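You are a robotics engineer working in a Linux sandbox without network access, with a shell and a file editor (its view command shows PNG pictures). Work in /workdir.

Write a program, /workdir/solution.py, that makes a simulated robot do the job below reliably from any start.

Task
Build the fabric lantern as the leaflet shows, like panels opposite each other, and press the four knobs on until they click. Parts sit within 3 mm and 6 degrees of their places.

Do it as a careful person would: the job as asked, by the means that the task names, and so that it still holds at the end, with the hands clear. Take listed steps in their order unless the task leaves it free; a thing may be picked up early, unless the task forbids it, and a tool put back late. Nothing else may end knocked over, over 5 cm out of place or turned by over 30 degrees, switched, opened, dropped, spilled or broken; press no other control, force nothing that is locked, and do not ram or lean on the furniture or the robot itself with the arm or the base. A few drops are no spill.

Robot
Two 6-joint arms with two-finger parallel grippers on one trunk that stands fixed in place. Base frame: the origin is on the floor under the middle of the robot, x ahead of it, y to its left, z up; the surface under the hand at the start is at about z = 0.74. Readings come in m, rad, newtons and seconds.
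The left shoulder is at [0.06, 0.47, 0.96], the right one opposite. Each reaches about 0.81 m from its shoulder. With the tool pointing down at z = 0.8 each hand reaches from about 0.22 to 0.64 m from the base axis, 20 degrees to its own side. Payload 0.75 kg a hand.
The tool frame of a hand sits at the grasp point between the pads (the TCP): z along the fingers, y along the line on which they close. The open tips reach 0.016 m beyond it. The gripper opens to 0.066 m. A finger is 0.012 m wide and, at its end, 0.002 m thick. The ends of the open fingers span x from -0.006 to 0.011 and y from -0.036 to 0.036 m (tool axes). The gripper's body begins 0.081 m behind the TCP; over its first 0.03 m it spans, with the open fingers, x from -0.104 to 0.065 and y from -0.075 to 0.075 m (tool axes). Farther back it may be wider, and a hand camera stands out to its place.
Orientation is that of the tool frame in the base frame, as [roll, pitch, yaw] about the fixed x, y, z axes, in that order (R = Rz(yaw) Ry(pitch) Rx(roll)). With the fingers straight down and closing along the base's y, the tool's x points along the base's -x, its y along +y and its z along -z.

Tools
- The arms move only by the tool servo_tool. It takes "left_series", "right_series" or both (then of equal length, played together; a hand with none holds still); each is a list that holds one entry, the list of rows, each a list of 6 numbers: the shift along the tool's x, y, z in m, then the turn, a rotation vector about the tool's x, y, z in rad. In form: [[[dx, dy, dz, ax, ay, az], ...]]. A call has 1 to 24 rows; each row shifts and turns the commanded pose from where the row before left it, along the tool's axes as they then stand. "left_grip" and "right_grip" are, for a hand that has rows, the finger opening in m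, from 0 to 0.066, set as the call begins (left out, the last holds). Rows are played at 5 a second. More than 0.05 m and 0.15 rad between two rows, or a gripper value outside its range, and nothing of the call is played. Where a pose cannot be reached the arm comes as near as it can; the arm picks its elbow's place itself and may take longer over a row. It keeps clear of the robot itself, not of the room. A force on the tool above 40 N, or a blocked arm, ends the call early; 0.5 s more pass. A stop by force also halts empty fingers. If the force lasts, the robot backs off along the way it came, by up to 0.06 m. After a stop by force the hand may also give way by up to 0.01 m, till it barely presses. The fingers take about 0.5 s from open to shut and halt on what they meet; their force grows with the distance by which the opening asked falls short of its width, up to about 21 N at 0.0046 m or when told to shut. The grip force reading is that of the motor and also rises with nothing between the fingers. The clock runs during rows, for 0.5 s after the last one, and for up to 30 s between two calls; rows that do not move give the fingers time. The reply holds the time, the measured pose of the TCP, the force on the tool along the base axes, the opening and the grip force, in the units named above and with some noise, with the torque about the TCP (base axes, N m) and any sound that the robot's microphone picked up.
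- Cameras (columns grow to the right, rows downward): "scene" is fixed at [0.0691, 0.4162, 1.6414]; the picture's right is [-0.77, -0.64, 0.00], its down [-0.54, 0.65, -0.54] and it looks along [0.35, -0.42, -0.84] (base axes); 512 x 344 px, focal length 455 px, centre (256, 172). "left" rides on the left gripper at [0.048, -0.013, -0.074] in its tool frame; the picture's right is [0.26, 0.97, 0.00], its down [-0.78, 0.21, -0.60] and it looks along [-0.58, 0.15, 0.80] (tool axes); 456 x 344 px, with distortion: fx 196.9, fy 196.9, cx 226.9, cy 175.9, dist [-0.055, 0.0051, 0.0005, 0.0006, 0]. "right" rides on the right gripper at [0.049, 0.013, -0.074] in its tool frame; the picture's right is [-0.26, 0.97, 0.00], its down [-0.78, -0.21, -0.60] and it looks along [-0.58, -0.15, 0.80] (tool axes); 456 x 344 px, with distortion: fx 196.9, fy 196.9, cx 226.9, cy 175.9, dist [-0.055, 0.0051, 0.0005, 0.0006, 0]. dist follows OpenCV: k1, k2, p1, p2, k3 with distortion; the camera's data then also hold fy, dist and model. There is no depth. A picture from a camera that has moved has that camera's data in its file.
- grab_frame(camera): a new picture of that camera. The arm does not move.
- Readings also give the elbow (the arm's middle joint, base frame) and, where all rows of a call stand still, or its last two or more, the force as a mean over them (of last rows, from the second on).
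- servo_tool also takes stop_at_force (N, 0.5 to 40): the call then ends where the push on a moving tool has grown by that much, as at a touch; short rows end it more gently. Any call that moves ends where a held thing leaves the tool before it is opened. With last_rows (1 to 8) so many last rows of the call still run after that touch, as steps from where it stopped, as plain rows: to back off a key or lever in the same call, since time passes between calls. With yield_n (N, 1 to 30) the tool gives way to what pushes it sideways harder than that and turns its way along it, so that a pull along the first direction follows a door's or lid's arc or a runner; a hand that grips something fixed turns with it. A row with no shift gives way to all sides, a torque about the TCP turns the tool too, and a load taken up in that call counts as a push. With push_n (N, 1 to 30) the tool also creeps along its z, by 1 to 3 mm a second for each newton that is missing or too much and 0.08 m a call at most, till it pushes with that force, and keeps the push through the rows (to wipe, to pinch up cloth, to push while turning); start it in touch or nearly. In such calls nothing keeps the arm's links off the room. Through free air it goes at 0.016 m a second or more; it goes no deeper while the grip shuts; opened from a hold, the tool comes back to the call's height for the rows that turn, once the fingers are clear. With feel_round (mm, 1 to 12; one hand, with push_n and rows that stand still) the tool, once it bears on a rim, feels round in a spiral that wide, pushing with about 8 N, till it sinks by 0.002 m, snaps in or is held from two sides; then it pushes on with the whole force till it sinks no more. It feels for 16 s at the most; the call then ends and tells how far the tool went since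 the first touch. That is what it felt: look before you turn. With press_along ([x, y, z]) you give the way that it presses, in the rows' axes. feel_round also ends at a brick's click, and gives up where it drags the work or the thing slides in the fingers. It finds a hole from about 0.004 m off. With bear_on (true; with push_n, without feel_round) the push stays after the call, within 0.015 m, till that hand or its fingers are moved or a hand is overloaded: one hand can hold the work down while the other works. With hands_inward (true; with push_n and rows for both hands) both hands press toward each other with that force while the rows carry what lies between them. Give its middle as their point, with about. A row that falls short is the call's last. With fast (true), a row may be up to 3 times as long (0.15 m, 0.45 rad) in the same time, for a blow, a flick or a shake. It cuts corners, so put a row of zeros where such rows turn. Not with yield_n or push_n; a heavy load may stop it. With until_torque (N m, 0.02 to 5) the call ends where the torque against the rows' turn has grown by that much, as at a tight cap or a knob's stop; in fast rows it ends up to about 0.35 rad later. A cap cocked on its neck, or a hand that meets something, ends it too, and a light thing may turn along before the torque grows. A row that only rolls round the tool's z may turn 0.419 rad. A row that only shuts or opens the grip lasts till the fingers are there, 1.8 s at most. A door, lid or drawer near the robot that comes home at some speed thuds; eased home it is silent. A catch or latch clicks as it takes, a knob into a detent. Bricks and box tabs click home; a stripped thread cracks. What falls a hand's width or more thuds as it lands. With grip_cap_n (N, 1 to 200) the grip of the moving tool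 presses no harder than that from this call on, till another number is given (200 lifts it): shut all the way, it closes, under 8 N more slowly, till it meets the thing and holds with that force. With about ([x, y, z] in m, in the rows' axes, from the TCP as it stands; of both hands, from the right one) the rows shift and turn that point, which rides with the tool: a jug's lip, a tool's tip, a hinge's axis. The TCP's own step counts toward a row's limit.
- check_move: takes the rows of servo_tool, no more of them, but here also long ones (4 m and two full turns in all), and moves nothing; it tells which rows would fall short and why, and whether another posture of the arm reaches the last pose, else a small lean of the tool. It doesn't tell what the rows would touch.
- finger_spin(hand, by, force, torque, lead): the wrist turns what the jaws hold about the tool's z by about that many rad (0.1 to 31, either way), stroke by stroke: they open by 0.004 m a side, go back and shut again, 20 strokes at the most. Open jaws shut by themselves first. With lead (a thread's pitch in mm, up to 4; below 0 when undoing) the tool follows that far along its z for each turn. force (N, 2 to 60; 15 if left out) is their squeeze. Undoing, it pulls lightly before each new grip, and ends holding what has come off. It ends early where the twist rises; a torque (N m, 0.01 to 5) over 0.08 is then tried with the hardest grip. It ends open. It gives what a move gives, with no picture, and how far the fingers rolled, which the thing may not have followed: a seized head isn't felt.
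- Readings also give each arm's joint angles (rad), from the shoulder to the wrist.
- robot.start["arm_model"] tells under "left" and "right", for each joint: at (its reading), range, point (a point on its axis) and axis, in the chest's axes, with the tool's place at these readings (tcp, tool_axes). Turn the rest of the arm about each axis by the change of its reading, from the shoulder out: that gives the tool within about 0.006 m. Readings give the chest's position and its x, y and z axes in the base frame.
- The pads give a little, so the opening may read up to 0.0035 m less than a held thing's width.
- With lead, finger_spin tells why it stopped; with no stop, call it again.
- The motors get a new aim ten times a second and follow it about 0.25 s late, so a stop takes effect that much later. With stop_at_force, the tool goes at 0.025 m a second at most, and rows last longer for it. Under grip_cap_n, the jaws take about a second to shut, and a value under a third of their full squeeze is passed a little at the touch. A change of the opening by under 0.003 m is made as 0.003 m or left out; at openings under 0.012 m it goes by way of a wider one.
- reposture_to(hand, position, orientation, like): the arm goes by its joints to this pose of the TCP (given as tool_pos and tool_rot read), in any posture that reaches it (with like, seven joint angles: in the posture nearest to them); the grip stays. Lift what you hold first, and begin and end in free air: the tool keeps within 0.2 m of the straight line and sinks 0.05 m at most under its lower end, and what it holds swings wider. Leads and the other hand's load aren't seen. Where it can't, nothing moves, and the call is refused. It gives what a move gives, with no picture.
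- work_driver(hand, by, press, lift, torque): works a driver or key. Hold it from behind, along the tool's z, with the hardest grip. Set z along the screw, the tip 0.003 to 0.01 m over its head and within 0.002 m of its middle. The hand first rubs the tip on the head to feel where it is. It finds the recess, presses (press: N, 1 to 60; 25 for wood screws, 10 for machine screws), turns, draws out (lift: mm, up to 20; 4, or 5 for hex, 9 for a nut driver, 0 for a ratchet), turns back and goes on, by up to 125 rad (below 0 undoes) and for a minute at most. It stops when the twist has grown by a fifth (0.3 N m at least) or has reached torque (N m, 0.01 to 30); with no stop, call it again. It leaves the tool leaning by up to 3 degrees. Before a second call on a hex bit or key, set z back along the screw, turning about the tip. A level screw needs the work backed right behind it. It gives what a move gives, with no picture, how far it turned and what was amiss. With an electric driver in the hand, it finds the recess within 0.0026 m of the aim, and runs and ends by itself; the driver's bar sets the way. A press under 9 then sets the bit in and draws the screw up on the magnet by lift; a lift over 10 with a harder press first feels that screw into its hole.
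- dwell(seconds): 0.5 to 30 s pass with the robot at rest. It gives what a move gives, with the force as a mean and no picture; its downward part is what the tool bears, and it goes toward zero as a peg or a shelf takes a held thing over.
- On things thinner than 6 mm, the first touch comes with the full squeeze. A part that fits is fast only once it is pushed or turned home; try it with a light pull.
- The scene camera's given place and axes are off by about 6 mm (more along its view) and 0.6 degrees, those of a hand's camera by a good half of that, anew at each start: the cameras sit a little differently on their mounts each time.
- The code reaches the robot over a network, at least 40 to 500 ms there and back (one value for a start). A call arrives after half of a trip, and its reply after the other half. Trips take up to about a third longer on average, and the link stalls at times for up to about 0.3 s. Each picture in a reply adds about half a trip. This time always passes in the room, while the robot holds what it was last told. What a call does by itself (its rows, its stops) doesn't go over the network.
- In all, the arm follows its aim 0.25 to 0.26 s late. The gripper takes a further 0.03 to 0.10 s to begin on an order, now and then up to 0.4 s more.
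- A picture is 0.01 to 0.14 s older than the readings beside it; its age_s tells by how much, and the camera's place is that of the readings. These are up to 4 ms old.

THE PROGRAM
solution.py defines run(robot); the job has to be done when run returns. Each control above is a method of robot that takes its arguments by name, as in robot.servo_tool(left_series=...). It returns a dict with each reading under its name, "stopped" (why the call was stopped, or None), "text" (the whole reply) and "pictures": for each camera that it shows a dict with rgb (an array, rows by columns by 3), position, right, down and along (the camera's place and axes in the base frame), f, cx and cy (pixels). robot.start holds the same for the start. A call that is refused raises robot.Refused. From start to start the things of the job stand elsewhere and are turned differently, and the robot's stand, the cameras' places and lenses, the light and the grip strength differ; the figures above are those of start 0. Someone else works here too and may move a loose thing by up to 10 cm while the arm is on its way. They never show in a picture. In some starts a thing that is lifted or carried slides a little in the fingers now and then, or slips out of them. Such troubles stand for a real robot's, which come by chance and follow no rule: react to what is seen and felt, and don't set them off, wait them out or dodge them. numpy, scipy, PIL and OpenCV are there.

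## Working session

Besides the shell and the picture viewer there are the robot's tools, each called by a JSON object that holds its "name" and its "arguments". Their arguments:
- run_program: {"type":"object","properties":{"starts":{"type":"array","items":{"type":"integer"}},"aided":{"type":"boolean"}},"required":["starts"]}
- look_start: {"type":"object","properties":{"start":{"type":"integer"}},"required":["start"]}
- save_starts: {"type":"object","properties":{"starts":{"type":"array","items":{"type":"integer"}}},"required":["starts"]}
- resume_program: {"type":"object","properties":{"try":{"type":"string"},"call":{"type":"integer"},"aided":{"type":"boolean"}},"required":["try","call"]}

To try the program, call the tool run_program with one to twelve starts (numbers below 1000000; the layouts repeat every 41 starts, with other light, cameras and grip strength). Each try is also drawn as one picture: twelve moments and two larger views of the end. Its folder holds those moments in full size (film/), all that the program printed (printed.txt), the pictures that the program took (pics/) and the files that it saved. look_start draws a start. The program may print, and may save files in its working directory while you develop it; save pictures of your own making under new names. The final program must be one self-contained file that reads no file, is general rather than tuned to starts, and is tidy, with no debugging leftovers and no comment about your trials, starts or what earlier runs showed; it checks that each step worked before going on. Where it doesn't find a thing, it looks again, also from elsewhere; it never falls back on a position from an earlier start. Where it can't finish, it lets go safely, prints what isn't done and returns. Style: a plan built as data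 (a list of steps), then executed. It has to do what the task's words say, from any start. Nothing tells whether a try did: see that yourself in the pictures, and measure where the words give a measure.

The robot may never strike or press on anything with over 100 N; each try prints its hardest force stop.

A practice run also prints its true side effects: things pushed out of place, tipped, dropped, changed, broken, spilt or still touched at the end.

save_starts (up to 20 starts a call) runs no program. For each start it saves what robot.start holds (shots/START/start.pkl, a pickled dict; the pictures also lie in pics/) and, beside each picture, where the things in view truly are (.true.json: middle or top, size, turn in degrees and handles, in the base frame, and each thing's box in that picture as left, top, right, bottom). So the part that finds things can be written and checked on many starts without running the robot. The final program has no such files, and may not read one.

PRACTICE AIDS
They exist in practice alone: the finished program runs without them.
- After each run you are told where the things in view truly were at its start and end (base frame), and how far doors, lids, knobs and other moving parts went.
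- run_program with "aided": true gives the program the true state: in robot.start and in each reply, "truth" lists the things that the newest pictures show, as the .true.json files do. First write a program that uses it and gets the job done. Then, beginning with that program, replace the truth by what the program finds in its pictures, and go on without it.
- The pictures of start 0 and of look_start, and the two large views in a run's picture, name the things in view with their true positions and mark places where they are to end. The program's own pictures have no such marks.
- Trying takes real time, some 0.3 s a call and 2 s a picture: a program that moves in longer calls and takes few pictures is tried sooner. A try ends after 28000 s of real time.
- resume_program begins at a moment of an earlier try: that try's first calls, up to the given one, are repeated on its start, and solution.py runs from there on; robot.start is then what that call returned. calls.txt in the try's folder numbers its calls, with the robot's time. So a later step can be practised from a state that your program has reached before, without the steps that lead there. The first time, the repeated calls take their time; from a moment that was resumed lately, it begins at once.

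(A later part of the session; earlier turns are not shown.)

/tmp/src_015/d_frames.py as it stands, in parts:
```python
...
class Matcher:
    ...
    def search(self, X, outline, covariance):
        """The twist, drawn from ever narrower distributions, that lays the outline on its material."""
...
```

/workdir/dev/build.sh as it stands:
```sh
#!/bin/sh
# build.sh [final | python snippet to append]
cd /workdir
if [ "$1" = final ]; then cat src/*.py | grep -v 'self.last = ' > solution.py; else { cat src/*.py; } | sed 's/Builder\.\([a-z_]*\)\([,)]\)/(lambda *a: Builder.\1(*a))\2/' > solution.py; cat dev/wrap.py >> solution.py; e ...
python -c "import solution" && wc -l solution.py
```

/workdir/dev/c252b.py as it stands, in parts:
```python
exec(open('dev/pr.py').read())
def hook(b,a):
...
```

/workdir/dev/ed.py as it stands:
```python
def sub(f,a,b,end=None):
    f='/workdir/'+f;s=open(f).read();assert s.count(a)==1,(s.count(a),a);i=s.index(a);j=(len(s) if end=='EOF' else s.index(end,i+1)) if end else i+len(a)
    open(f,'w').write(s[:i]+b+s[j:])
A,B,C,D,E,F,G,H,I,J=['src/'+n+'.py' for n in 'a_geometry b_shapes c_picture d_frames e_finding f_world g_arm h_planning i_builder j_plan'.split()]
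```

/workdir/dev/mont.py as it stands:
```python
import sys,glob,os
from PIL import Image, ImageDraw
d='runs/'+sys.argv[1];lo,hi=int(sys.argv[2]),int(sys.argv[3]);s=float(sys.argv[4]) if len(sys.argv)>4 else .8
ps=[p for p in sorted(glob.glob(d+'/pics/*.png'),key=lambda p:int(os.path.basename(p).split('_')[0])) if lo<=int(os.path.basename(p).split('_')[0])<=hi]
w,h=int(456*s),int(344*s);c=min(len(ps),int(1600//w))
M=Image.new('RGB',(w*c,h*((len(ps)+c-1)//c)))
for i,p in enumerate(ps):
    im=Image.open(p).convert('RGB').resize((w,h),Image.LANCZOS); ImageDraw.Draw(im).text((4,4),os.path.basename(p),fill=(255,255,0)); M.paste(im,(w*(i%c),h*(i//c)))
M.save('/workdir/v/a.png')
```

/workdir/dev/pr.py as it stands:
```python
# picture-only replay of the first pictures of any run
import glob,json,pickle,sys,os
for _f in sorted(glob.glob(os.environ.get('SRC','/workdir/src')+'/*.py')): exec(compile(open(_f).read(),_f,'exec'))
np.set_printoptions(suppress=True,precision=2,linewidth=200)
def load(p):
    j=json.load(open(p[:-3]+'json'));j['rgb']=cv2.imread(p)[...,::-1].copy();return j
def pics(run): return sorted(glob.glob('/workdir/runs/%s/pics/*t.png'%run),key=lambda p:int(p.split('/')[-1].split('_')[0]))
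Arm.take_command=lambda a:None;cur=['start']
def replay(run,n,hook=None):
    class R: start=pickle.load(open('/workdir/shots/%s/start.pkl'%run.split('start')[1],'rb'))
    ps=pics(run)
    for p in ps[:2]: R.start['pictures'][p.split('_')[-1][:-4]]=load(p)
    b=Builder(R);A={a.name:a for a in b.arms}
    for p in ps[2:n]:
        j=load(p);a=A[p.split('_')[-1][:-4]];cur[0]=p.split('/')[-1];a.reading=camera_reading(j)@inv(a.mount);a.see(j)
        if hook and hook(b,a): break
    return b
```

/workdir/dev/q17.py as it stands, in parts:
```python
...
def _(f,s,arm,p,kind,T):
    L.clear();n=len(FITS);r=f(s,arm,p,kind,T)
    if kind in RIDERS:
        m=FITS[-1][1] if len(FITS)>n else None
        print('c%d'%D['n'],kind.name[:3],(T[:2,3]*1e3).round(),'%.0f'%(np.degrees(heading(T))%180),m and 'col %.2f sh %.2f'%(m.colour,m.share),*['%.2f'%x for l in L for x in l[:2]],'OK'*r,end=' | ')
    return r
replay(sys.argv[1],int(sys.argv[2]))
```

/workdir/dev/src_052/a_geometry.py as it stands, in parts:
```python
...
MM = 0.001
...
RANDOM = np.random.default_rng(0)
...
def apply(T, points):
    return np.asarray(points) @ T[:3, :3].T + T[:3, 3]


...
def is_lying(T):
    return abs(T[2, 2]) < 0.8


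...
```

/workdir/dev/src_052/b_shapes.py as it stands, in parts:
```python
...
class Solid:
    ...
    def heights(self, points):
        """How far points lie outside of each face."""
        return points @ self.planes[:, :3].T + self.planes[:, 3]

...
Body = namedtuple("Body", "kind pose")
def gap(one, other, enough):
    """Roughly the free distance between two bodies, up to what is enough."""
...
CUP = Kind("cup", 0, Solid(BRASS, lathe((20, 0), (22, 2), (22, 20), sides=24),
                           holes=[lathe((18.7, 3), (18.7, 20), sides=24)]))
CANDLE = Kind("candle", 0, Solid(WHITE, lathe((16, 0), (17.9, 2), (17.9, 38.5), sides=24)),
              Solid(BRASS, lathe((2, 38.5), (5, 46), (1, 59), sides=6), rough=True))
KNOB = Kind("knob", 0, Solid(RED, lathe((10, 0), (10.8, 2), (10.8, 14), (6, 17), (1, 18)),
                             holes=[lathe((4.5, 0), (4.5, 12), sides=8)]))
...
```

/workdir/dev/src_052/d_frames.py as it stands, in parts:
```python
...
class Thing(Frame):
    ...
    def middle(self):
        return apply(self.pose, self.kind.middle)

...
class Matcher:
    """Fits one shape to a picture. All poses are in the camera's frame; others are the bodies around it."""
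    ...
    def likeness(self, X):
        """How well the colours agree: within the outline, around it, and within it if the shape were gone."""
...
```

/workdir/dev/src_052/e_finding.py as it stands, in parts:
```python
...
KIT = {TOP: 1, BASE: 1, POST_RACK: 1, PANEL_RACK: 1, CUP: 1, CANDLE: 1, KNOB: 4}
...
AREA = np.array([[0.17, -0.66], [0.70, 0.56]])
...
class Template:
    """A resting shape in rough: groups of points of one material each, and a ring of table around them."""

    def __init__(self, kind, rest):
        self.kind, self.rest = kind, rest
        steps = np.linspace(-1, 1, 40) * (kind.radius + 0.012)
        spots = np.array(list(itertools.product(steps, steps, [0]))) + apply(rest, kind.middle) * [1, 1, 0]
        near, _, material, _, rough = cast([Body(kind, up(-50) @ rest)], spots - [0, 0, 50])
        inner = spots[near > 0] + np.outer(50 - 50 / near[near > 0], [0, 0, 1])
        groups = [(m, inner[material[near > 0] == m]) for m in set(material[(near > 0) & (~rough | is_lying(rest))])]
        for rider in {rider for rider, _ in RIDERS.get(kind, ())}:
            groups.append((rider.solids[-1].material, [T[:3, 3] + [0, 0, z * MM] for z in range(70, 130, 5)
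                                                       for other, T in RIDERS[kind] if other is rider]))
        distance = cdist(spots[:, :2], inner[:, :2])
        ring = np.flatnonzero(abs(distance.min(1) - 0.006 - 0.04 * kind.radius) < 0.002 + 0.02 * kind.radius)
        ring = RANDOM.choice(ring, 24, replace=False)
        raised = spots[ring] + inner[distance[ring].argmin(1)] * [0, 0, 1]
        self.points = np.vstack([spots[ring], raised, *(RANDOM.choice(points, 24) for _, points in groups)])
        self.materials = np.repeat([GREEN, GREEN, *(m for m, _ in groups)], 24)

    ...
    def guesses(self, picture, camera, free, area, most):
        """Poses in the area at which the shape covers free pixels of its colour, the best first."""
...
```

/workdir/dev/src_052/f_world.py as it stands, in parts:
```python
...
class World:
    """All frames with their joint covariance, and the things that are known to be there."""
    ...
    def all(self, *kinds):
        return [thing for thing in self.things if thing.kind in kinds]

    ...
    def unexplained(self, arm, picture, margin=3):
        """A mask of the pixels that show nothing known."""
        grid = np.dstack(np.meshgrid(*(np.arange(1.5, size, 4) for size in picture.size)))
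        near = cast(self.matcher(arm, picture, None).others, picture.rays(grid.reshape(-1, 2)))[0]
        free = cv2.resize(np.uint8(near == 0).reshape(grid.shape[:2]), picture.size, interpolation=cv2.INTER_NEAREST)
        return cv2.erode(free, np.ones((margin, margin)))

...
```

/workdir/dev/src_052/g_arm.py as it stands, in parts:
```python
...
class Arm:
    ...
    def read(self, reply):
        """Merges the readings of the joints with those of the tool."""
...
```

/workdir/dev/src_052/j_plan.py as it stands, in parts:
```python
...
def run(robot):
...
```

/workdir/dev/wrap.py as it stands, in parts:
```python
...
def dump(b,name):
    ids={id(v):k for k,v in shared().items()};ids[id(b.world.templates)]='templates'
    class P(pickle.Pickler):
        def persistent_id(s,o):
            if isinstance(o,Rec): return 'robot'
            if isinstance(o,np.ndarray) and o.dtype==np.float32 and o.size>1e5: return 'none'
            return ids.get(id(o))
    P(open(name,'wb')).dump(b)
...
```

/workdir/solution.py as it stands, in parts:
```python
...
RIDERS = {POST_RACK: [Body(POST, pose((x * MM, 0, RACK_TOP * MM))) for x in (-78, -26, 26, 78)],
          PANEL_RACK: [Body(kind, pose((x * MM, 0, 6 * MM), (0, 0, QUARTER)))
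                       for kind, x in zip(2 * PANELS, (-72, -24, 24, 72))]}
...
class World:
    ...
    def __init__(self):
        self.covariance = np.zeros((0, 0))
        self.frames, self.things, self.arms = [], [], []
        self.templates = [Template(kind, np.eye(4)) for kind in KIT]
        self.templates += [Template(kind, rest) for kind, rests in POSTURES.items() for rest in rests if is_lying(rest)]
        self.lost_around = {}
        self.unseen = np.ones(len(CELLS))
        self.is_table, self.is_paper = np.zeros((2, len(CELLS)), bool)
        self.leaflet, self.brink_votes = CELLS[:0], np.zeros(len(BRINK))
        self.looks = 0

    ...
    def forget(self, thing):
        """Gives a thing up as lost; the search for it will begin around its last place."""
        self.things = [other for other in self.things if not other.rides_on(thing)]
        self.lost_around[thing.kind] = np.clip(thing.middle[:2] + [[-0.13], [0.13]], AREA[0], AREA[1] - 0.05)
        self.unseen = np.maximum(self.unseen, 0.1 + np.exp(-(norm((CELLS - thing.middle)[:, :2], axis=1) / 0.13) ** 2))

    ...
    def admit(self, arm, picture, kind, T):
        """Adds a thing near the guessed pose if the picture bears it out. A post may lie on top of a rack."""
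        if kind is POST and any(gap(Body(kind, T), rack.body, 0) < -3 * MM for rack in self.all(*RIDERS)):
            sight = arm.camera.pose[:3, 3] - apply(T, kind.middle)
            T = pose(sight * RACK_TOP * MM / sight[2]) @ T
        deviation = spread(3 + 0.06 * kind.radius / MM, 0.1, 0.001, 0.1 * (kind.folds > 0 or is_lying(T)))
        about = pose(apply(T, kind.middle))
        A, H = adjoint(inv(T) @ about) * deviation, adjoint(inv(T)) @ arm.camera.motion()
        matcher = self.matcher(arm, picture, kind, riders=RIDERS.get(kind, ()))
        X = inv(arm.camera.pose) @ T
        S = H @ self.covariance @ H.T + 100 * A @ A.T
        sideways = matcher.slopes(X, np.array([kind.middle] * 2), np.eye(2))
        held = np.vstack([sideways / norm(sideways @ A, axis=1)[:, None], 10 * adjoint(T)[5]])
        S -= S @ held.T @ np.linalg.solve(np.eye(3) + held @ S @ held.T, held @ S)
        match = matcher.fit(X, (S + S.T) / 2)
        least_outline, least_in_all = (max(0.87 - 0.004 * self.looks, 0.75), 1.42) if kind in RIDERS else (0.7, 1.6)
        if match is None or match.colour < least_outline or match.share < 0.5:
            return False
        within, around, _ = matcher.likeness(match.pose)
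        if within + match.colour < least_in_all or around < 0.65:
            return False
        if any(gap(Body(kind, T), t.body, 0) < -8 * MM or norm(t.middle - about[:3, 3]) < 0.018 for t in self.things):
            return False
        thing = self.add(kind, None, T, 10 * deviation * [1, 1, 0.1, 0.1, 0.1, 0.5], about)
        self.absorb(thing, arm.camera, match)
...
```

```bash
cd /workdir; python - <<'EOF'
exec(open('dev/ed.py').read())
sub(E,'''        groups = [(m, inner[material[near > 0] == m]) for m in set(material[(near > 0) & (~rough | is_lying(rest))])]
''','''        core = inner.copy()
        if not kind.folds and not is_lying(rest):
            core[:, 2] *= RANDOM.random(len(core))
        groups = [(m, core[material[near > 0] == m]) for m in set(material[(near > 0) & (~rough | is_lying(rest))])]
''')
sub(E,'''    """A resting shape in rough: groups of points of one material each, and a ring of table around them."""''',
'''    """A resting shape in rough: groups of points of one material each, and a ring of table around them.

    The points lie on the top of the shape or, in an upright round one, at all heights.
    """''')
s=open('dev/pr.py').read()
s=s.replace("start=pickle.load(open('/workdir/shots/%s/start.pkl'%run.split('start')[1],'rb'))","start=pickle.load(open('/workdir/runs/%s/rec2.pkl'%run,'rb'))[0][0][2] if os.path.exists('/workdir/runs/%s/rec2.pkl'%run) else pickle.load(open('/workdir/shots/%s/start.pkl'%run.split('start')[1],'rb'))")
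open('dev/pr.py','w').write(s)
EOF
cat > dev/fnd.py <<'EOF'
exec(open('dev/pr.py').read())
ad=World.admit;fg=World.forget;got={};lost=[]
def admit(s,arm,p,kind,T):
    r=ad(s,arm,p,kind,T)
    if r: got.setdefault(kind.name,[]).append(s.looks)
    return r
def forget(s,t): lost.append(t.kind.name);fg(s,t)
World.admit=admit;World.forget=forget
replay(sys.argv[1],12)
print(json.dumps([sys.argv[1],got,lost]))
EOF
export OMP_NUM_THREADS=1 OPENBLAS_NUM_THREADS=1
ls runs | grep -E '^(052|046|040|043)_' | grep -v -E '268|277' > /tmp/list
(SRC=/workdir/dev/src_052 xargs -n1 python dev/fnd.py < /tmp/list > /tmp/old.txt 2>&1 &  xargs -n1 python dev/fnd.py < /tmp/list > /tmp/new.txt 2>&1; wait)
cat > dev/fnd2.py <<'EOF'
import json,numpy as np,sys
for f in sys.argv[1:]:
    R=[json.loads(l) for l in open('/tmp/%s.txt'%f) if l[0]=='['];print(f,len(R),'lost',[(r[0][-3:],r[2]) for r in R if r[2]])
    for k,n in(('candle',1),('cup',1),('knob',4)):
        v=[(r[1].get(k,[])+[13]*4)[n-1] for r in R];print(' ',k,'%.2f'%np.mean(v),''.join('0123456789abc-'[x] for x in v))
EOF
python dev/fnd2.py old new
```

```text
old 40 lost [('208', ['cream panel'])]
  candle 4.03 b142a5-11521512122711-112652227628-12181
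  cup 3.60 4212311512722671236252123682-27417113565
  knob 3.30 2142222218254424b22766222b43221223211533
new 40 lost [('208', ['cream panel'])]
  candle 3.02 b142153115215121227112122252227628612181
  cup 4.03 4212311512c22671286152133c82-23b17112564
  knob 3.23 2142222218254424b22863222b23222223211533
```

```bash
cd /workdir; cat > dev/fnd3.py <<'EOF'
exec(open('dev/pr.py').read())
fit=Matcher.fit;L=[];out=[]
def f(s,*a):
    m=fit(s,*a);L[:]=s,m;return m
Matcher.fit=f
class Stop(Exception): pass
def hook(b,a):
    w=b.world;p=a.picture
    for t in w.templates[:7]:
        if t.kind in (CUP,CANDLE,KNOB):
            keep=w.things;w.things=[x for x in keep if x.kind is not t.kind];free=w.unexplained(a,p)
            def add(*x): raise Stop
            w.add=add
            for T in t.guesses(p,a.camera.pose,free,AREA,KIT[t.kind]+3):
                try: w.admit(a,p,t.kind,T)
                except Stop: pass
                m=L[1]
                clash=any(gap(Body(t.kind, T), x.body, 0) < -8 * MM or norm(x.middle - apply(T,t.kind.middle)) < 0.018 for x in w.things)
                if m and m.share>=.5 and not clash: out.append((t.kind,T[:2,3],m.colour,*L[0].likeness(m.pose)[:2],cur[0]))
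            del w.add;w.things=keep
b=replay(sys.argv[1],13,hook)
pickle.dump([(sys.argv[1],k.name,min([norm(x.middle[:2]-xy) for x in b.world.all(k)]) if len(b.world.all(k))==KIT[k] else -1,xy,*r) for k,xy,*r in out],open('/tmp/f3_%s.pkl'%sys.argv[1],'wb'))
EOF
export OMP_NUM_THREADS=1 OPENBLAS_NUM_THREADS=1
xargs -P2 -n1 python dev/fnd3.py < /tmp/list 2>&1 | tail -3
python - <<'EOF'
import pickle,glob,numpy as np
np.set_printoptions(precision=2,suppress=True)
R=[r for f in glob.glob('/tmp/f3_*.pkl') for r in pickle.load(open(f,'rb'))]
for k in('cup','candle','knob'):
    T=np.array([r[4:7] for r in R if r[1]==k and 0<=r[2]<.025]);F=np.array([r[4:7] for r in R if r[1]==k and r[2]>.06])
    print(k,len(T),len(F),*['%.2f/%.2f: %d %d |'%(a,s,*[((X[:,0]>=a)&(X[:,0]+X[:,1]>=s)&(X[:,2]>=.65)).sum() for X in(T,F)]) for a,s in((.7,1.6),(.7,1.5),(.7,1.4),(.7,1.3),(.6,1.3),(.5,1.2))])
for r in R:
    if r[2]>.06 and r[4]>.7 and r[4]+r[5]>1.4 and r[6]>.65: print(r[0],r[1],'%.2f'%r[2],r[3],np.array(r[4:7]),r[7])
EOF
```

```text
cup 289 5 0.70/1.60: 151 0 | 0.70/1.50: 169 0 | 0.70/1.40: 174 0 | 0.70/1.30: 178 0 | 0.60/1.30: 217 0 | 0.50/1.20: 229 0 |
candle 221 1158 0.70/1.60: 163 0 | 0.70/1.50: 176 0 | 0.70/1.40: 180 0 | 0.70/1.30: 184 0 | 0.60/1.30: 194 0 | 0.50/1.20: 203 1 |
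knob 731 276 0.70/1.60: 560 0 | 0.70/1.50: 604 0 | 0.70/1.40: 628 0 | 0.70/1.30: 642 0 | 0.60/1.30: 651 0 | 0.50/1.20: 677 0 |
```

```bash
cd /workdir; python - <<'EOF'
exec(open('dev/ed.py').read())
sub(F,"        self.lost_around = {}\n","        self.lost_around, self.lost_at = {}, {}\n")
sub(F,"        self.lost_around[thing.kind] = np.clip(","        self.lost_at[thing.kind] = self.looks\n        self.lost_around[thing.kind] = np.clip(")
sub(F,'''        """Adds a thing near the guessed pose if the picture bears it out. A post may lie on top of a rack."""''',
'''        """Adds a thing near the guessed pose if the picture bears it out; less will do after a long search.

        A post may lie on top of a rack.
        """''')
sub(F,'''        least_outline, least_in_all = (max(0.87 - 0.004 * self.looks, 0.75), 1.42) if kind in RIDERS else (0.7, 1.6)
''','''        if kind in RIDERS:
            least_outline, least_in_all = max(0.87 - 0.004 * self.looks, 0.75), 1.42
        else:
            leniency = np.interp(self.looks - self.lost_at.get(kind, 0), (10, 30), (0, 0.1))
            least_outline, least_in_all = 0.7 - leniency, 1.6 - 2 * leniency
''')
EOF
python dev/fnd.py 052_start252; cp -r src dev/src_053; dev/build.sh final; awk 'length>120' solution.py | wc -l
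```

```text
["052_start252", {"top frame": [1], "post rack": [1], "cup": [1], "knob": [1, 1, 1, 2], "base": [2], "candle": [6]}, []]
2301 solution.py
0
```

{"name": "run_program", "arguments": {"starts": [257,258,259,260,261,262,263,264,265,266,267,293]}}

```text
start 257: the program ran to its end; ended at 1012 s after 559 calls; force stops 0; side effects: none; picture: runs/055_start257/film.png
truly, at the start (base frame, m): lantern base middle [0.534, 0.039, 0.752], turned 3.0 degrees; brass candle cup middle [0.559, -0.211, 0.75], turned -61.0 degrees; battery candle middle [0.299, -0.297, 0.769], turned 157.0 degrees; grooved post middle [0.548, 0.324, 0.835], turned -178.0 degrees; red lantern panel middle [0.438, -0.165, 0.815], turned -9.0 degrees; grooved post middle [0.55, 0.272, 0.835], turned 92.0 degrees; cream lantern panel middle [0.431, -0.207, 0.815], turned -9.0 degrees; grooved post middle [0.552, 0.22, 0.835], turned 92.0 degrees; red lantern panel middle [0.423, -0.254, 0.815], turned -9.0 degrees; grooved post middle [0.553, 0.168, 0.835], turned -178.0 degrees; cream lantern panel middle [0.414, -0.308, 0.815], turned -9.0 degrees; lantern top frame middle [0.379, 0.225, 0.768], turned -156.0 degrees; red knob middle [0.33, 0.086, 0.749], turned -154.0 degrees; red knob middle [0.559, -0.112, 0.749], turned 23.0 degrees; red knob middle [0.369, 0.362, 0.749], turned 87.0 degrees; red knob middle [0.266, -0.115, 0.749], turned 43.0 degrees
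truly, at the end (base frame, m): lantern base middle [0.302, -0.066, 0.752], turned -66.0 degrees; grooved post middle [0.327, 0.0, 0.835], turned -156.0 degrees; red lantern panel middle [0.282, -0.02, 0.833], turned 24.0 degrees; grooved post middle [0.236, -0.041, 0.835], turned -66.0 degrees; cream lantern panel middle [0.348, -0.046, 0.833], turned 114.0 degrees; red lantern panel middle [0.322, -0.112, 0.833], turned 24.0 degrees; grooved post middle [0.368, -0.091, 0.835], turned 114.0 degrees; lantern top frame middle [0.302, -0.066, 0.932], turned 24.0 degrees; red knob middle [0.368, -0.091, 0.923], turned -159.0 degrees; red knob middle [0.236, -0.041, 0.923], turned 99.0 degrees; red knob middle [0.327, 0.0, 0.923], turned 57.0 degrees; red knob middle [0.276, -0.132, 0.923], turned 112.0 degrees; panel block middle [0.427, -0.233, 0.752], turned -99.0 degrees
The lantern is built.

start 258: the program ran to its end; ended at 1061 s after 546 calls; force stops 0; side effects: none; picture: runs/055_start258/film.png
truly, at the start (base frame, m): lantern base middle [0.418, -0.068, 0.752], turned -74.0 degrees; brass candle cup middle [0.339, -0.366, 0.75], turned 108.0 degrees; battery candle middle [0.284, -0.035, 0.769], turned -78.0 degrees; grooved post middle [0.545, 0.256, 0.835], turned 175.0 degrees; red lantern panel middle [0.517, -0.249, 0.815], turned 2.0 degrees; grooved post middle [0.541, 0.204, 0.835], turned 85.0 degrees; cream lantern panel middle [0.518, -0.291, 0.815], turned 2.0 degrees; grooved post middle [0.537, 0.152, 0.835], turned 85.0 degrees; red lantern panel middle [0.52, -0.339, 0.815], turned 2.0 degrees; grooved post middle [0.533, 0.1, 0.835], turned 175.0 degrees; cream lantern panel middle [0.521, -0.393, 0.815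], turned 2.0 degrees; lantern top frame middle [0.384, 0.16, 0.768], turned -16.0 degrees; red knob middle [0.321, 0.306, 0.749], turned -80.0 degrees; red knob middle [0.408, -0.199, 0.749], turned 116.0 degrees; red knob middle [0.298, -0.179, 0.749], turned -170.0 degrees; red knob middle [0.25, -0.163, 0.749], turned 72.0 degrees
truly, at the end (base frame, m): lantern base middle [0.294, -0.066, 0.752], turned -68.0 degrees; red lantern panel middle [0.276, -0.019, 0.833], turned 22.0 degrees; grooved post middle [0.229, -0.037, 0.835], turned -69.0 degrees; grooved post middle [0.266, -0.131, 0.836], turned 22.0 degrees; red lantern panel middle [0.313, -0.112, 0.833], turned 22.0 degrees; grooved post middle [0.359, -0.094, 0.835], turned 112.0 degrees; cream lantern panel middle [0.248, -0.083, 0.833], turned 112.0 degrees; lantern top frame middle [0.294, -0.066, 0.932], turned -158.0 degrees; red knob middle [0.323, -0.001, 0.923], turned -152.0 degrees; red knob middle [0.266, -0.131, 0.923], turned -124.0 degrees; red knob middle [0.229, -0.037, 0.923], turned 139.0 degrees; panel block middle [0.519, -0.318, 0.752], turned -88.0 degrees
The lantern is built.

start 259: the program ran to its end; ended at 1066 s after 560 calls; force stops 0; side effects: none; picture: runs/055_start259/film.png
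truly, at the start (base frame, m): lantern base middle [0.461, -0.014, 0.752], turned -22.0 degrees; brass candle cup middle [0.318, -0.211, 0.75], turned -173.0 degrees; battery candle middle [0.288, -0.12, 0.769], turned 127.0 degrees; grooved post middle [0.529, 0.284, 0.835], turned -168.0 degrees; red lantern panel middle [0.49, -0.255, 0.815], turned -27.0 degrees; grooved post middle [0.539, 0.233, 0.835], turned 102.0 degrees; cream lantern panel middle [0.471, -0.292, 0.815], turned -27.0 degrees; grooved post middle [0.55, 0.182, 0.835], turned 102.0 degrees; red lantern panel middle [0.449, -0.335, 0.815], turned -27.0 degrees; grooved post middle [0.56, 0.131, 0.835], turned -168.0 degrees; cream lantern panel middle [0.424, -0.383, 0.815], turned -27.0 degrees; lantern top frame middle [0.335, 0.265, 0.768], turned -143.0 degrees; red knob middle [0.447, 0.116, 0.749], turned 158.0 degrees; red knob middle [0.379, 0.107, 0.749], turned 128.0 degrees; red knob middle [0.447, -0.145, 0.749], turned -84.0 degrees; red knob middle [0.325, 0.051, 0.749], turned 158.0 degrees
truly, at the end (base frame, m): lantern base middle [0.3, -0.074, 0.752], turned 22.0 degrees; grooved post middle [0.328, -0.009, 0.835], turned -160.0 degrees; red lantern panel middle [0.282, -0.027, 0.833], turned 21.0 degrees; grooved post middle [0.235, -0.045, 0.836], turned -68.0 degrees; cream lantern panel middle [0.347, -0.056, 0.833], turned 111.0 degrees; grooved post middle [0.271, -0.138, 0.836], turned 22.0 degrees; red lantern panel middle [0.318, -0.12, 0.833], turned 21.0 degrees; grooved post middle [0.364, -0.102, 0.835], turned 112.0 degrees; cream lantern panel middle [0.253, -0.092, 0.833], turned 111.0 degrees; lantern top frame middle [0.3, -0.073, 0.932], turned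 21.0 degrees; red knob middle [0.328, -0.009, 0.923], turned 134.0 degrees; red knob middle [0.235, -0.045, 0.923], turned 88.0 degrees; red knob middle [0.271, -0.138, 0.923], turned 178.0 degrees; panel block middle [0.459, -0.316, 0.752], turned -117.0 degrees
The lantern is built.

start 260: the program ran to its end; ended at 1003 s after 547 calls; force stops 0; side effects: none; picture: runs/055_start260/film.png
truly, at the start (base frame, m): lantern base middle [0.325, -0.014, 0.752], turned 0.0 degrees; brass candle cup middle [0.371, -0.291, 0.75], turned -72.0 degrees; battery candle middle [0.363, -0.176, 0.769], turned 136.0 degrees; grooved post middle [0.451, 0.295, 0.835], turned -178.0 degrees; red lantern panel middle [0.49, -0.242, 0.815], turned 1.0 degrees; grooved post middle [0.454, 0.243, 0.835], turned 92.0 degrees; cream lantern panel middle [0.491, -0.284, 0.815], turned 1.0 degrees; grooved post middle [0.456, 0.191, 0.835], turned 92.0 degrees; red lantern panel middle [0.492, -0.332, 0.815], turned 1.0 degrees; grooved post middle [0.458, 0.139, 0.835], turned -178.0 degrees; cream lantern panel middle [0.493, -0.386, 0.815], turned 1.0 degrees; lantern top frame middle [0.329, 0.263, 0.768], turned 86.0 degrees; red knob middle [0.461, -0.068, 0.749], turned 150.0 degrees; red knob middle [0.522, 0.081, 0.749], turned 18.0 degrees; red knob middle [0.248, 0.145, 0.749], turned -53.0 degrees; red knob middle [0.566, 0.256, 0.749], turned -37.0 degrees
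truly, at the end (base frame, m): lantern base middle [0.287, -0.071, 0.752], turned 23.0 degrees; brass candle cup middle [0.287, -0.071, 0.767], turned -157.0 degrees; battery candle middle [0.288, -0.071, 0.79], turned 136.0 degrees; grooved post middle [0.353, -0.098, 0.835], turned 112.0 degrees; red lantern panel middle [0.269, -0.024, 0.833], turned 23.0 degrees; grooved post middle [0.261, -0.136, 0.836], turned 22.0 degrees; cream lantern panel middle [0.334, -0.052, 0.833], turned 113.0 degrees; red lantern panel middle [0.307, -0.117, 0.833], turned 23.0 degrees; grooved post middle [0.314, -0.005, 0.836], turned -157.0 degrees; lantern top frame middle [0.288, -0.07, 0.932], turned -157.0 degrees; red knob middle [0.353, -0.098, 0.923], turned -148.0 degrees; red knob middle [0.261, -0.136, 0.923], turned -22.0 degrees; red knob middle [0.222, -0.044, 0.923], turned 151.0 degrees; red knob middle [0.314, -0.005, 0.923], turned -33.0 degrees; panel block middle [0.492, -0.311, 0.752], turned -89.0 degrees; post block middle [0.455, 0.217, 0.752], turned -88.0 degrees
set knob 3 on its pin: the knob is not as it was seen
The lantern is built.

start 261: the program ran to its end; ended at 1203 s after 621 calls; force stops 0; side effects: none; picture: runs/055_start261/film.png
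truly, at the start (base frame, m): lantern base middle [0.443, -0.102, 0.752], turned 102.0 degrees; brass candle cup middle [0.251, -0.069, 0.75], turned -5.0 degrees; battery candle middle [0.287, 0.009, 0.769], turned 28.0 degrees; grooved post middle [0.427, 0.303, 0.835], turned 176.0 degrees; red lantern panel middle [0.294, -0.277, 0.815], turned -9.0 degrees; grooved post middle [0.424, 0.251, 0.835], turned 86.0 degrees; cream lantern panel middle [0.287, -0.318, 0.815], turned -9.0 degrees; grooved post middle [0.42, 0.199, 0.835], turned 86.0 degrees; red lantern panel middle [0.279, -0.365, 0.815], turned -9.0 degrees; grooved post middle [0.417, 0.147, 0.835], turned 176.0 degrees; cream lantern panel middle [0.27, -0.419, 0.815], turned -9.0 degrees; lantern top frame middle [0.239, 0.215, 0.768], turned -102.0 degrees; red knob middle [0.386, 0.06, 0.749], turned -174.0 degrees; red knob middle [0.382, 0.013, 0.749], turned 16.0 degrees; red knob middle [0.558, 0.248, 0.749], turned 99.0 degrees; red knob middle [0.501, 0.228, 0.749], turned -63.0 degrees
truly, at the end (base frame, m): lantern base middle [0.288, -0.065, 0.752], turned 112.0 degrees; grooved post middle [0.354, -0.092, 0.836], turned 112.0 degrees; red lantern panel middle [0.269, -0.019, 0.833], turned 23.0 degrees; grooved post middle [0.223, -0.038, 0.836], turned -68.0 degrees; cream lantern panel middle [0.335, -0.045, 0.833], turned 113.0 degrees; grooved post middle [0.315, 0.0, 0.835], turned -158.0 degrees; red lantern panel middle [0.307, -0.111, 0.833], turned 22.0 degrees; grooved post middle [0.261, -0.13, 0.835], turned 22.0 degrees; cream lantern panel middle [0.242, -0.084, 0.833], turned 113.0 degrees; lantern top frame middle [0.288, -0.065, 0.932], turned 22.0 degrees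; red knob middle [0.353, -0.092, 0.923], turned -109.0 degrees; red knob middle [0.261, -0.13, 0.923], turned 45.0 degrees; red knob middle [0.223, -0.038, 0.923], turned 29.0 degrees; red knob middle [0.315, 0.0, 0.923], turned -95.0 degrees; panel block middle [0.283, -0.345, 0.752], turned -99.0 degrees; post block middle [0.422, 0.226, 0.752], turned -94.0 degrees
The lantern is built.

start 262: the program ran to its end; ended at 1311 s after 758 calls; force stops 0; side effects: none; picture: runs/055_start262/film.png
truly, at the start (base frame, m): lantern base middle [0.472, -0.15, 0.752], turned 93.0 degrees; brass candle cup middle [0.297, -0.182, 0.75], turned 109.0 degrees; battery candle middle [0.583, 0.026, 0.769], turned -41.0 degrees; grooved post middle [0.496, 0.294, 0.835], turned -173.0 degrees; red lantern panel middle [0.413, -0.291, 0.815], turned 20.0 degrees; grooved post middle [0.502, 0.242, 0.835], turned 97.0 degrees; cream lantern panel middle [0.427, -0.33, 0.815], turned 20.0 degrees; grooved post middle [0.508, 0.191, 0.835], turned 97.0 degrees; red lantern panel middle [0.444, -0.375, 0.815], turned 20.0 degrees; grooved post middle [0.515, 0.139, 0.835], turned -173.0 degrees; cream lantern panel middle [0.463, -0.426, 0.815], turned 20.0 degrees; lantern top frame middle [0.362, 0.218, 0.768], turned -102.0 degrees; red knob middle [0.497, -0.029, 0.749], turned 71.0 degrees; red knob middle [0.374, 0.075, 0.749], turned -79.0 degrees; red knob middle [0.293, 0.078, 0.749], turned -54.0 degrees; red knob middle [0.224, 0.115, 0.749], turned -134.0 degrees
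truly, at the end (base frame, m): lantern base middle [0.282, -0.06, 0.752], turned 113.0 degrees; grooved post middle [0.308, 0.006, 0.835], turned -157.0 degrees; red lantern panel middle [0.262, -0.014, 0.833], turned 23.0 degrees; grooved post middle [0.216, -0.033, 0.835], turned -67.0 degrees; cream lantern panel middle [0.236, -0.079, 0.833], turned 113.0 degrees; grooved post middle [0.256, -0.125, 0.835], turned 22.0 degrees; red lantern panel middle [0.302, -0.106, 0.833], turned 23.0 degrees; grooved post middle [0.348, -0.086, 0.835], turned 112.0 degrees; cream lantern panel middle [0.328, -0.04, 0.833], turned 113.0 degrees; lantern top frame middle [0.282, -0.059, 0.932], turned 23.0 degrees; red knob middle [0.348, -0.086, 0.923], turned 137.0 degrees; red knob middle [0.308, 0.006, 0.923], turned -48.0 degrees; red knob middle [0.256, -0.125, 0.923], turned -61.0 degrees; red knob middle [0.216, -0.033, 0.923], turned -100.0 degrees; panel block middle [0.437, -0.356, 0.752], turned -70.0 degrees
set knob 4 on its pin: the knob is not as it was seen
set knob 4 on its pin: there is no way to move the knob
set knob 4 on its pin: the knob does not sit in its place
The lantern is built.

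start 263: the program ran to its end; ended at 990 s after 558 calls; force stops 0; side effects: none; picture: runs/055_start263/film.png
truly, at the start (base frame, m): lantern base middle [0.504, 0.018, 0.752], turned 17.0 degrees; brass candle cup middle [0.295, -0.203, 0.75], turned -38.0 degrees; battery candle middle [0.579, -0.106, 0.769], turned 21.0 degrees; grooved post middle [0.565, 0.307, 0.835], turned -178.0 degrees; red lantern panel middle [0.431, -0.244, 0.815], turned 10.0 degrees; grooved post middle [0.567, 0.256, 0.835], turned 92.0 degrees; cream lantern panel middle [0.438, -0.285, 0.815], turned 10.0 degrees; grooved post middle [0.57, 0.204, 0.835], turned 92.0 degrees; red lantern panel middle [0.446, -0.332, 0.815], turned 10.0 degrees; grooved post middle [0.572, 0.152, 0.835], turned -178.0 degrees; cream lantern panel middle [0.456, -0.386, 0.815], turned 10.0 degrees; lantern top frame middle [0.431, 0.235, 0.768], turned -74.0 degrees; red knob middle [0.498, 0.366, 0.749], turned -57.0 degrees; red knob middle [0.374, -0.08, 0.749], turned -121.0 degrees; red knob middle [0.278, 0.26, 0.749], turned 108.0 degrees; red knob middle [0.334, -0.274, 0.749], turned 30.0 degrees
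truly, at the end (base frame, m): lantern base middle [0.298, -0.073, 0.752], turned -67.0 degrees; red lantern panel middle [0.279, -0.027, 0.833], turned 22.0 degrees; grooved post middle [0.232, -0.046, 0.835], turned -68.0 degrees; grooved post middle [0.271, -0.139, 0.835], turned 22.0 degrees; red lantern panel middle [0.318, -0.119, 0.833], turned 22.0 degrees; grooved post middle [0.364, -0.1, 0.835], turned 113.0 degrees; cream lantern panel middle [0.252, -0.093, 0.833], turned 112.0 degrees; lantern top frame middle [0.298, -0.073, 0.932], turned 23.0 degrees; red knob middle [0.271, -0.139, 0.923], turned 7.0 degrees; red knob middle [0.232, -0.046, 0.923], turned -49.0 degrees; panel block middle [0.443, -0.312, 0.752], turned -80.0 degrees
set knob 2 on its pin: the fingers missed the knob
The lantern is built.

start 264: the program ran to its end; ended at 1147 s after 552 calls; force stops 0; side effects: none; picture: runs/055_start264/film.png
truly, at the start (base frame, m): lantern base middle [0.435, -0.016, 0.752], turned -90.0 degrees; brass candle cup middle [0.26, -0.152, 0.75], turned -170.0 degrees; battery candle middle [0.308, -0.063, 0.769], turned -5.0 degrees; grooved post middle [0.552, 0.344, 0.835], turned 149.0 degrees; red lantern panel middle [0.43, -0.262, 0.815], turned -22.0 degrees; grooved post middle [0.526, 0.299, 0.835], turned 59.0 degrees; cream lantern panel middle [0.414, -0.3, 0.815], turned -22.0 degrees; grooved post middle [0.499, 0.255, 0.835], turned 59.0 degrees; red lantern panel middle [0.396, -0.345, 0.815], turned -22.0 degrees; grooved post middle [0.473, 0.21, 0.835], turned 149.0 degrees; cream lantern panel middle [0.376, -0.395, 0.815], turned -22.0 degrees; lantern top frame middle [0.323, 0.292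, 0.768], turned 85.0 degrees; red knob middle [0.265, 0.008, 0.749], turned -47.0 degrees; red knob middle [0.319, -0.004, 0.749], turned -67.0 degrees; red knob middle [0.381, 0.122, 0.749], turned -117.0 degrees; red knob middle [0.41, -0.141, 0.749], turned -178.0 degrees
truly, at the end (base frame, m): lantern base middle [0.287, -0.072, 0.752], turned -69.0 degrees; battery candle middle [0.287, -0.072, 0.79], turned 7.0 degrees; grooved post middle [0.352, -0.101, 0.835], turned 111.0 degrees; red lantern panel middle [0.269, -0.026, 0.833], turned 21.0 degrees; grooved post middle [0.222, -0.044, 0.835], turned -69.0 degrees; cream lantern panel middle [0.333, -0.054, 0.833], turned 111.0 degrees; grooved post middle [0.315, -0.007, 0.835], turned -159.0 degrees; red lantern panel middle [0.305, -0.119, 0.833], turned 21.0 degrees; grooved post middle [0.258, -0.137, 0.835], turned 21.0 degrees; lantern top frame middle [0.287, -0.072, 0.932], turned -159.0 degrees; red knob middle [0.258, -0.137, 0.923], turned -3.0 degrees; red knob middle [0.315, -0.007, 0.923], turned -63.0 degrees; red knob middle [0.222, -0.044, 0.923], turned -157.0 degrees; red knob middle [0.352, -0.101, 0.923], turned -140.0 degrees; panel block middle [0.404, -0.325, 0.752], turned -112.0 degrees; post block middle [0.512, 0.277, 0.752], turned -120.0 degrees
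The lantern is built.

start 265: the program ran to its end; ended at 1006 s after 579 calls; force stops 0; side effects: none; picture: runs/055_start265/film.png
truly, at the start (base frame, m): lantern base middle [0.43, -0.101, 0.752], turned 29.0 degrees; brass candle cup middle [0.285, -0.274, 0.75], turned 47.0 degrees; battery candle middle [0.435, -0.252, 0.769], turned 68.0 degrees; grooved post middle [0.574, 0.29, 0.835], turned 179.0 degrees; red lantern panel middle [0.539, -0.275, 0.815], turned 7.0 degrees; grooved post middle [0.573, 0.238, 0.835], turned 89.0 degrees; cream lantern panel middle [0.544, -0.317, 0.815], turned 7.0 degrees; grooved post middle [0.572, 0.186, 0.835], turned 89.0 degrees; red lantern panel middle [0.55, -0.364, 0.815], turned 7.0 degrees; grooved post middle [0.571, 0.134, 0.835], turned 179.0 degrees; cream lantern panel middle [0.557, -0.418, 0.815], turned 7.0 degrees; lantern top frame middle [0.429, 0.18, 0.768], turned -149.0 degrees; red knob middle [0.292, 0.092, 0.749], turned -98.0 degrees; red knob middle [0.501, 0.034, 0.749], turned -57.0 degrees; red knob middle [0.37, 0.027, 0.749], turned -87.0 degrees; red knob middle [0.559, -0.054, 0.749], turned 61.0 degrees
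truly, at the end (base frame, m): lantern base middle [0.297, -0.07, 0.752], turned 23.0 degrees; grooved post middle [0.324, -0.004, 0.836], turned -158.0 degrees; red lantern panel middle [0.278, -0.024, 0.833], turned 23.0 degrees; grooved post middle [0.232, -0.043, 0.836], turned -67.0 degrees; cream lantern panel middle [0.251, -0.089, 0.833], turned 113.0 degrees; grooved post middle [0.271, -0.135, 0.836], turned 23.0 degrees; red lantern panel middle [0.317, -0.116, 0.833], turned 23.0 degrees; grooved post middle [0.363, -0.096, 0.835], turned 112.0 degrees; cream lantern panel middle [0.343, -0.05, 0.833], turned 113.0 degrees; lantern top frame middle [0.297, -0.07, 0.932], turned 23.0 degrees; red knob middle [0.232, -0.043, 0.923], turned -134.0 degrees; red knob middle [0.324, -0.004, 0.923], turned -98.0 degrees; red knob middle [0.363, -0.096, 0.923], turned -57.0 degrees; red knob middle [0.271, -0.135, 0.923], turned 58.0 degrees; panel block middle [0.547, -0.344, 0.752], turned -83.0 degrees
The lantern is built.

start 266: the program ran to its end; ended at 1314 s after 617 calls; force stops 0; side effects: none; picture: runs/055_start266/film.png
truly, at the start (base frame, m): lantern base middle [0.406, -0.011, 0.752], turned -137.0 degrees; brass candle cup middle [0.241, -0.28, 0.75], turned 154.0 degrees; battery candle middle [0.25, -0.02, 0.769], turned 12.0 degrees; grooved post middle [0.541, 0.296, 0.835], turned 173.0 degrees; red lantern panel middle [0.43, -0.212, 0.815], turned -14.0 degrees; grooved post middle [0.535, 0.244, 0.835], turned 83.0 degrees; cream lantern panel middle [0.42, -0.252, 0.815], turned -14.0 degrees; grooved post middle [0.529, 0.192, 0.835], turned 83.0 degrees; red lantern panel middle [0.408, -0.299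, 0.815], turned -14.0 degrees; grooved post middle [0.523, 0.141, 0.835], turned 173.0 degrees; cream lantern panel middle [0.395, -0.352, 0.815], turned -14.0 degrees; lantern top frame middle [0.331, 0.246, 0.768], turned -174.0 degrees; red knob middle [0.269, 0.107, 0.749], turned -79.0 degrees; red knob middle [0.451, 0.121, 0.749], turned -18.0 degrees; red knob middle [0.22, 0.078, 0.749], turned 86.0 degrees; red knob middle [0.455, 0.375, 0.749], turned -8.0 degrees
truly, at the end (base frame, m): lantern base middle [0.304, -0.073, 0.752], turned -155.0 degrees; brass candle cup middle [0.303, -0.074, 0.767], turned 40.0 degrees; battery candle middle [0.303, -0.074, 0.79], turned -107.0 degrees; grooved post middle [0.328, -0.006, 0.836], turned -155.0 degrees; red lantern panel middle [0.283, -0.028, 0.833], turned 25.0 degrees; grooved post middle [0.237, -0.048, 0.836], turned -66.0 degrees; cream lantern panel middle [0.349, -0.052, 0.833], turned 115.0 degrees; grooved post middle [0.279, -0.139, 0.835], turned 25.0 degrees; red lantern panel middle [0.324, -0.119, 0.833], turned 24.0 degrees; grooved post middle [0.37, -0.098, 0.836], turned 114.0 degrees; cream lantern panel middle [0.258, -0.094, 0.833], turned 115.0 degrees; lantern top frame middle [0.304, -0.073, 0.932], turned 25.0 degrees; red knob middle [0.237, -0.048, 0.923], turned 78.0 degrees; red knob middle [0.37, -0.098, 0.923], turned -72.0 degrees; red knob middle [0.328, -0.007, 0.923], turned -82.0 degrees; red knob middle [0.279, -0.139, 0.923], turned 169.0 degrees
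set the cup into the base: the cup slipped out of the fingers
The lantern is built.

start 267: the program ran to its end; ended at 1097 s after 548 calls; force stops 0; side effects: none; picture: runs/055_start267/film.png
truly, at the start (base frame, m): lantern base middle [0.457, -0.099, 0.752], turned -2.0 degrees; brass candle cup middle [0.261, -0.335, 0.75], turned -104.0 degrees; battery candle middle [0.385, -0.272, 0.769], turned 157.0 degrees; grooved post middle [0.593, 0.152, 0.835], turned 175.0 degrees; red lantern panel middle [0.535, -0.233, 0.815], turned 13.0 degrees; grooved post middle [0.589, 0.1, 0.835], turned 85.0 degrees; cream lantern panel middle [0.544, -0.273, 0.815], turned 13.0 degrees; grooved post middle [0.584, 0.048, 0.835], turned 85.0 degrees; red lantern panel middle [0.555, -0.32, 0.815], turned 13.0 degrees; grooved post middle [0.58, -0.003, 0.835], turned 175.0 degrees; cream lantern panel middle [0.567, -0.373, 0.815], turned 13.0 degrees; lantern top frame middle [0.509, 0.301, 0.768], turned -68.0 degrees; red knob middle [0.283, -0.01, 0.749], turned 114.0 degrees; red knob middle [0.463, 0.011, 0.749], turned 22.0 degrees; red knob middle [0.268, -0.224, 0.749], turned -41.0 degrees; red knob middle [0.409, 0.124, 0.749], turned 1.0 degrees
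truly, at the end (base frame, m): lantern base middle [0.297, -0.078, 0.752], turned 22.0 degrees; grooved post middle [0.324, -0.013, 0.835], turned -160.0 degrees; red lantern panel middle [0.277, -0.032, 0.833], turned 22.0 degrees; grooved post middle [0.231, -0.051, 0.835], turned -68.0 degrees; cream lantern panel middle [0.343, -0.059, 0.833], turned 112.0 degrees; grooved post middle [0.269, -0.143, 0.835], turned 24.0 degrees; red lantern panel middle [0.315, -0.125, 0.833], turned 22.0 degrees; grooved post middle [0.361, -0.106, 0.835], turned 112.0 degrees; cream lantern panel middle [0.25, -0.097, 0.833], turned 112.0 degrees; lantern top frame middle [0.296, -0.078, 0.932], turned -159.0 degrees; red knob middle [0.231, -0.051, 0.923], turned 1.0 degrees; red knob middle [0.269, -0.143, 0.923], turned 18.0 degrees; red knob middle [0.324, -0.013, 0.923], turned -15.0 degrees; panel block middle [0.55, -0.3, 0.752], turned -77.0 degrees
The lantern is built.

start 293: the program ran to its end; ended at 1572 s after 894 calls; force stops 0; side effects: none; picture: runs/055_start293/film.png
truly, at the start (base frame, m): lantern base middle [0.474, -0.084, 0.752], turned -94.0 degrees; brass candle cup middle [0.346, -0.135, 0.75], turned -128.0 degrees; battery candle middle [0.42, 0.041, 0.769], turned -103.0 degrees; grooved post middle [0.571, 0.307, 0.835], turned -169.0 degrees; red lantern panel middle [0.528, -0.25, 0.815], turned -34.0 degrees; grooved post middle [0.581, 0.256, 0.835], turned 101.0 degrees; cream lantern panel middle [0.505, -0.284, 0.815], turned -34.0 degrees; grooved post middle [0.59, 0.205, 0.835], turned 101.0 degrees; red lantern panel middle [0.478, -0.324, 0.815], turned -34.0 degrees; grooved post middle [0.6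, 0.154, 0.835], turned -169.0 degrees; cream lantern panel middle [0.447, -0.369, 0.815], turned -34.0 degrees; lantern top frame middle [0.394, 0.205, 0.768], turned -145.0 degrees; red knob middle [0.281, -0.051, 0.749], turned -16.0 degrees; red knob middle [0.472, 0.055, 0.749], turned -171.0 degrees; red knob middle [0.554, 0.017, 0.749], turned 1.0 degrees; red knob middle [0.607, -0.058, 0.749], turned -129.0 degrees
truly, at the end (base frame, m): lantern base middle [0.293, -0.078, 0.752], turned -59.0 degrees; brass candle cup middle [0.294, -0.078, 0.767], turned -123.0 degrees; battery candle middle [0.294, -0.078, 0.79], turned 44.0 degrees; grooved post middle [0.31, -0.009, 0.835], turned -149.0 degrees; red lantern panel middle [0.267, -0.035, 0.833], turned 31.0 degrees; grooved post middle [0.225, -0.061, 0.836], turned -59.0 degrees; cream lantern panel middle [0.336, -0.053, 0.833], turned 121.0 degrees; grooved post middle [0.258, -0.281, 0.749], turned 4.0 degrees; red lantern panel middle [0.325, -0.234, 0.742], turned 169.0 degrees; grooved post middle [0.361, -0.095, 0.836], turned 119.0 degrees; cream lantern panel middle [0.251, -0.103, 0.833], turned 121.0 degrees; lantern top frame middle [0.293, -0.078, 0.932], turned 31.0 degrees; red knob middle [0.361, -0.095, 0.923], turned 66.0 degrees; red knob middle [0.31, -0.009, 0.923], turned 168.0 degrees; red knob middle [0.225, -0.061, 0.923], turned -32.0 degrees; red knob middle [0.276, -0.147, 0.923], turned -164.0 degrees
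set knob 2 on its pin: the knob does not sit in its place
set knob 2 on its pin: the knob does not sit in its place
set knob 2 on its pin: the knob does not sit in its place
press knob 2 until it clicks: the knob did not click
press knob 2 until it clicks: the knob did not click
The lantern is built.
```

View /workdir/runs/055_start293/film.png

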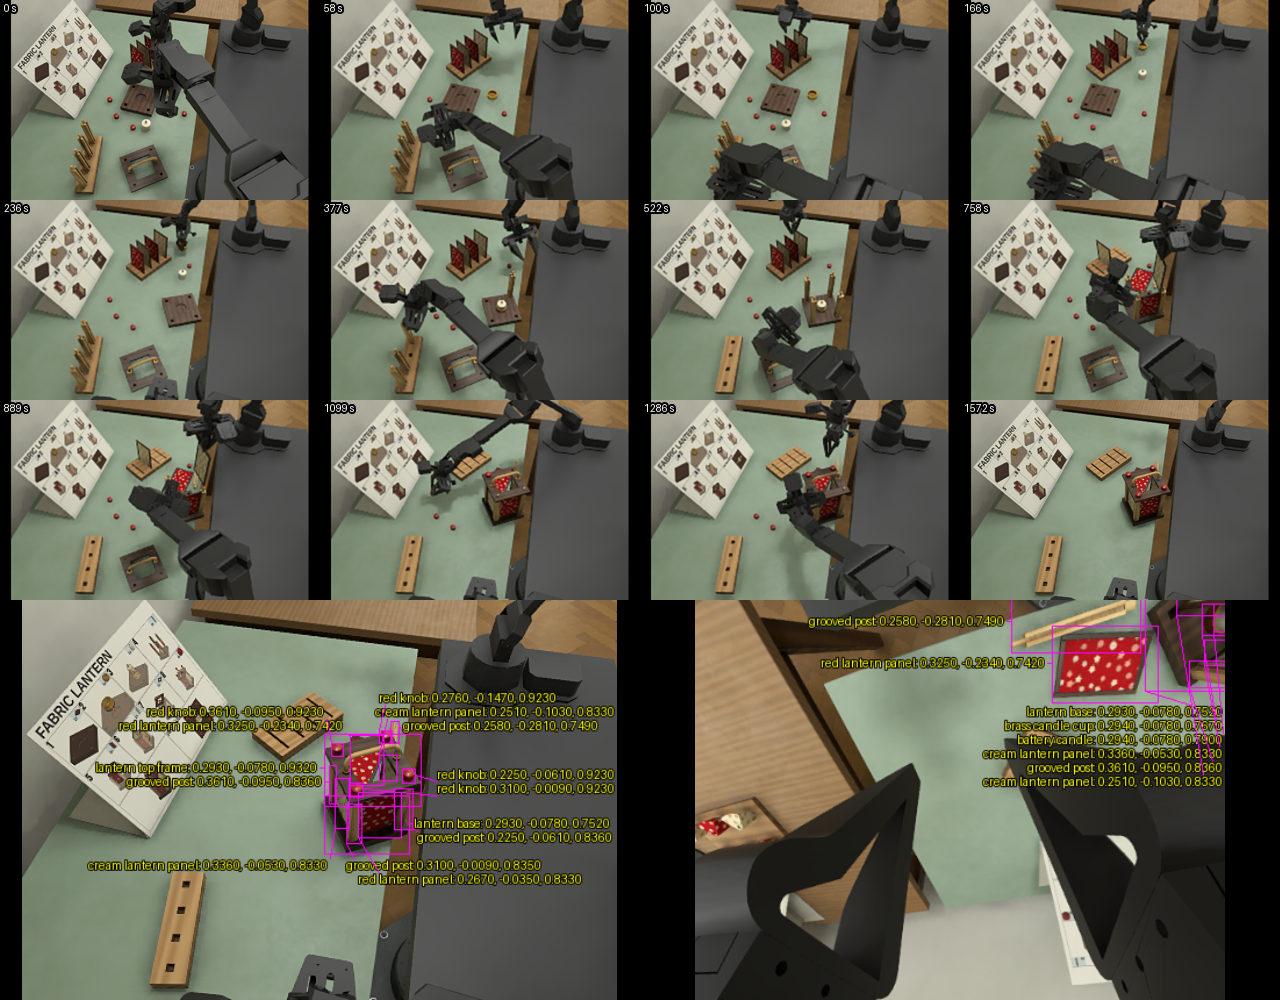

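```bash
cd /workdir; cp solution.py dev/final_055.py; python - <<'EOF'
import glob
ps=sorted(glob.glob('runs/055_start293/pics/*t.png'),key=lambda p:int(p.split('/')[-1].split('_')[0]))[2:]
g=[l.split() for l in open('runs/055_start293/calls.txt') if 'grab' in l]
print(len(ps),len(g));print(*['%s:c%s:%ss'%(p.split('/')[-1][:5],c[0],c[1][:-2]) for p,c in list(zip(ps,g))[60::12]])
EOF
```

```text
294 294
233_r:c197:394s 280_l:c240:470s 322_l:c280:542s 359_l:c315:601s 397_r:c351:666s 424_r:c377:705s 450_r:c402:738s 479_r:c430:779s 507_r:c457:817s 534_r:c483:853s 562_r:c510:894s 596_r:c543:955s 646_l:c591:1055s 687_l:c631:1120s 717_r:c660:1180s 747_r:c689:1223s 780_r:c722:1277s 813_r:c754:1331s 885_l:c824:1446s 934_l:c872:1532s
```

```bash
cd /workdir; python dev/mont.py 055_start293 396 446 0.7
```

```text
(no output)
```

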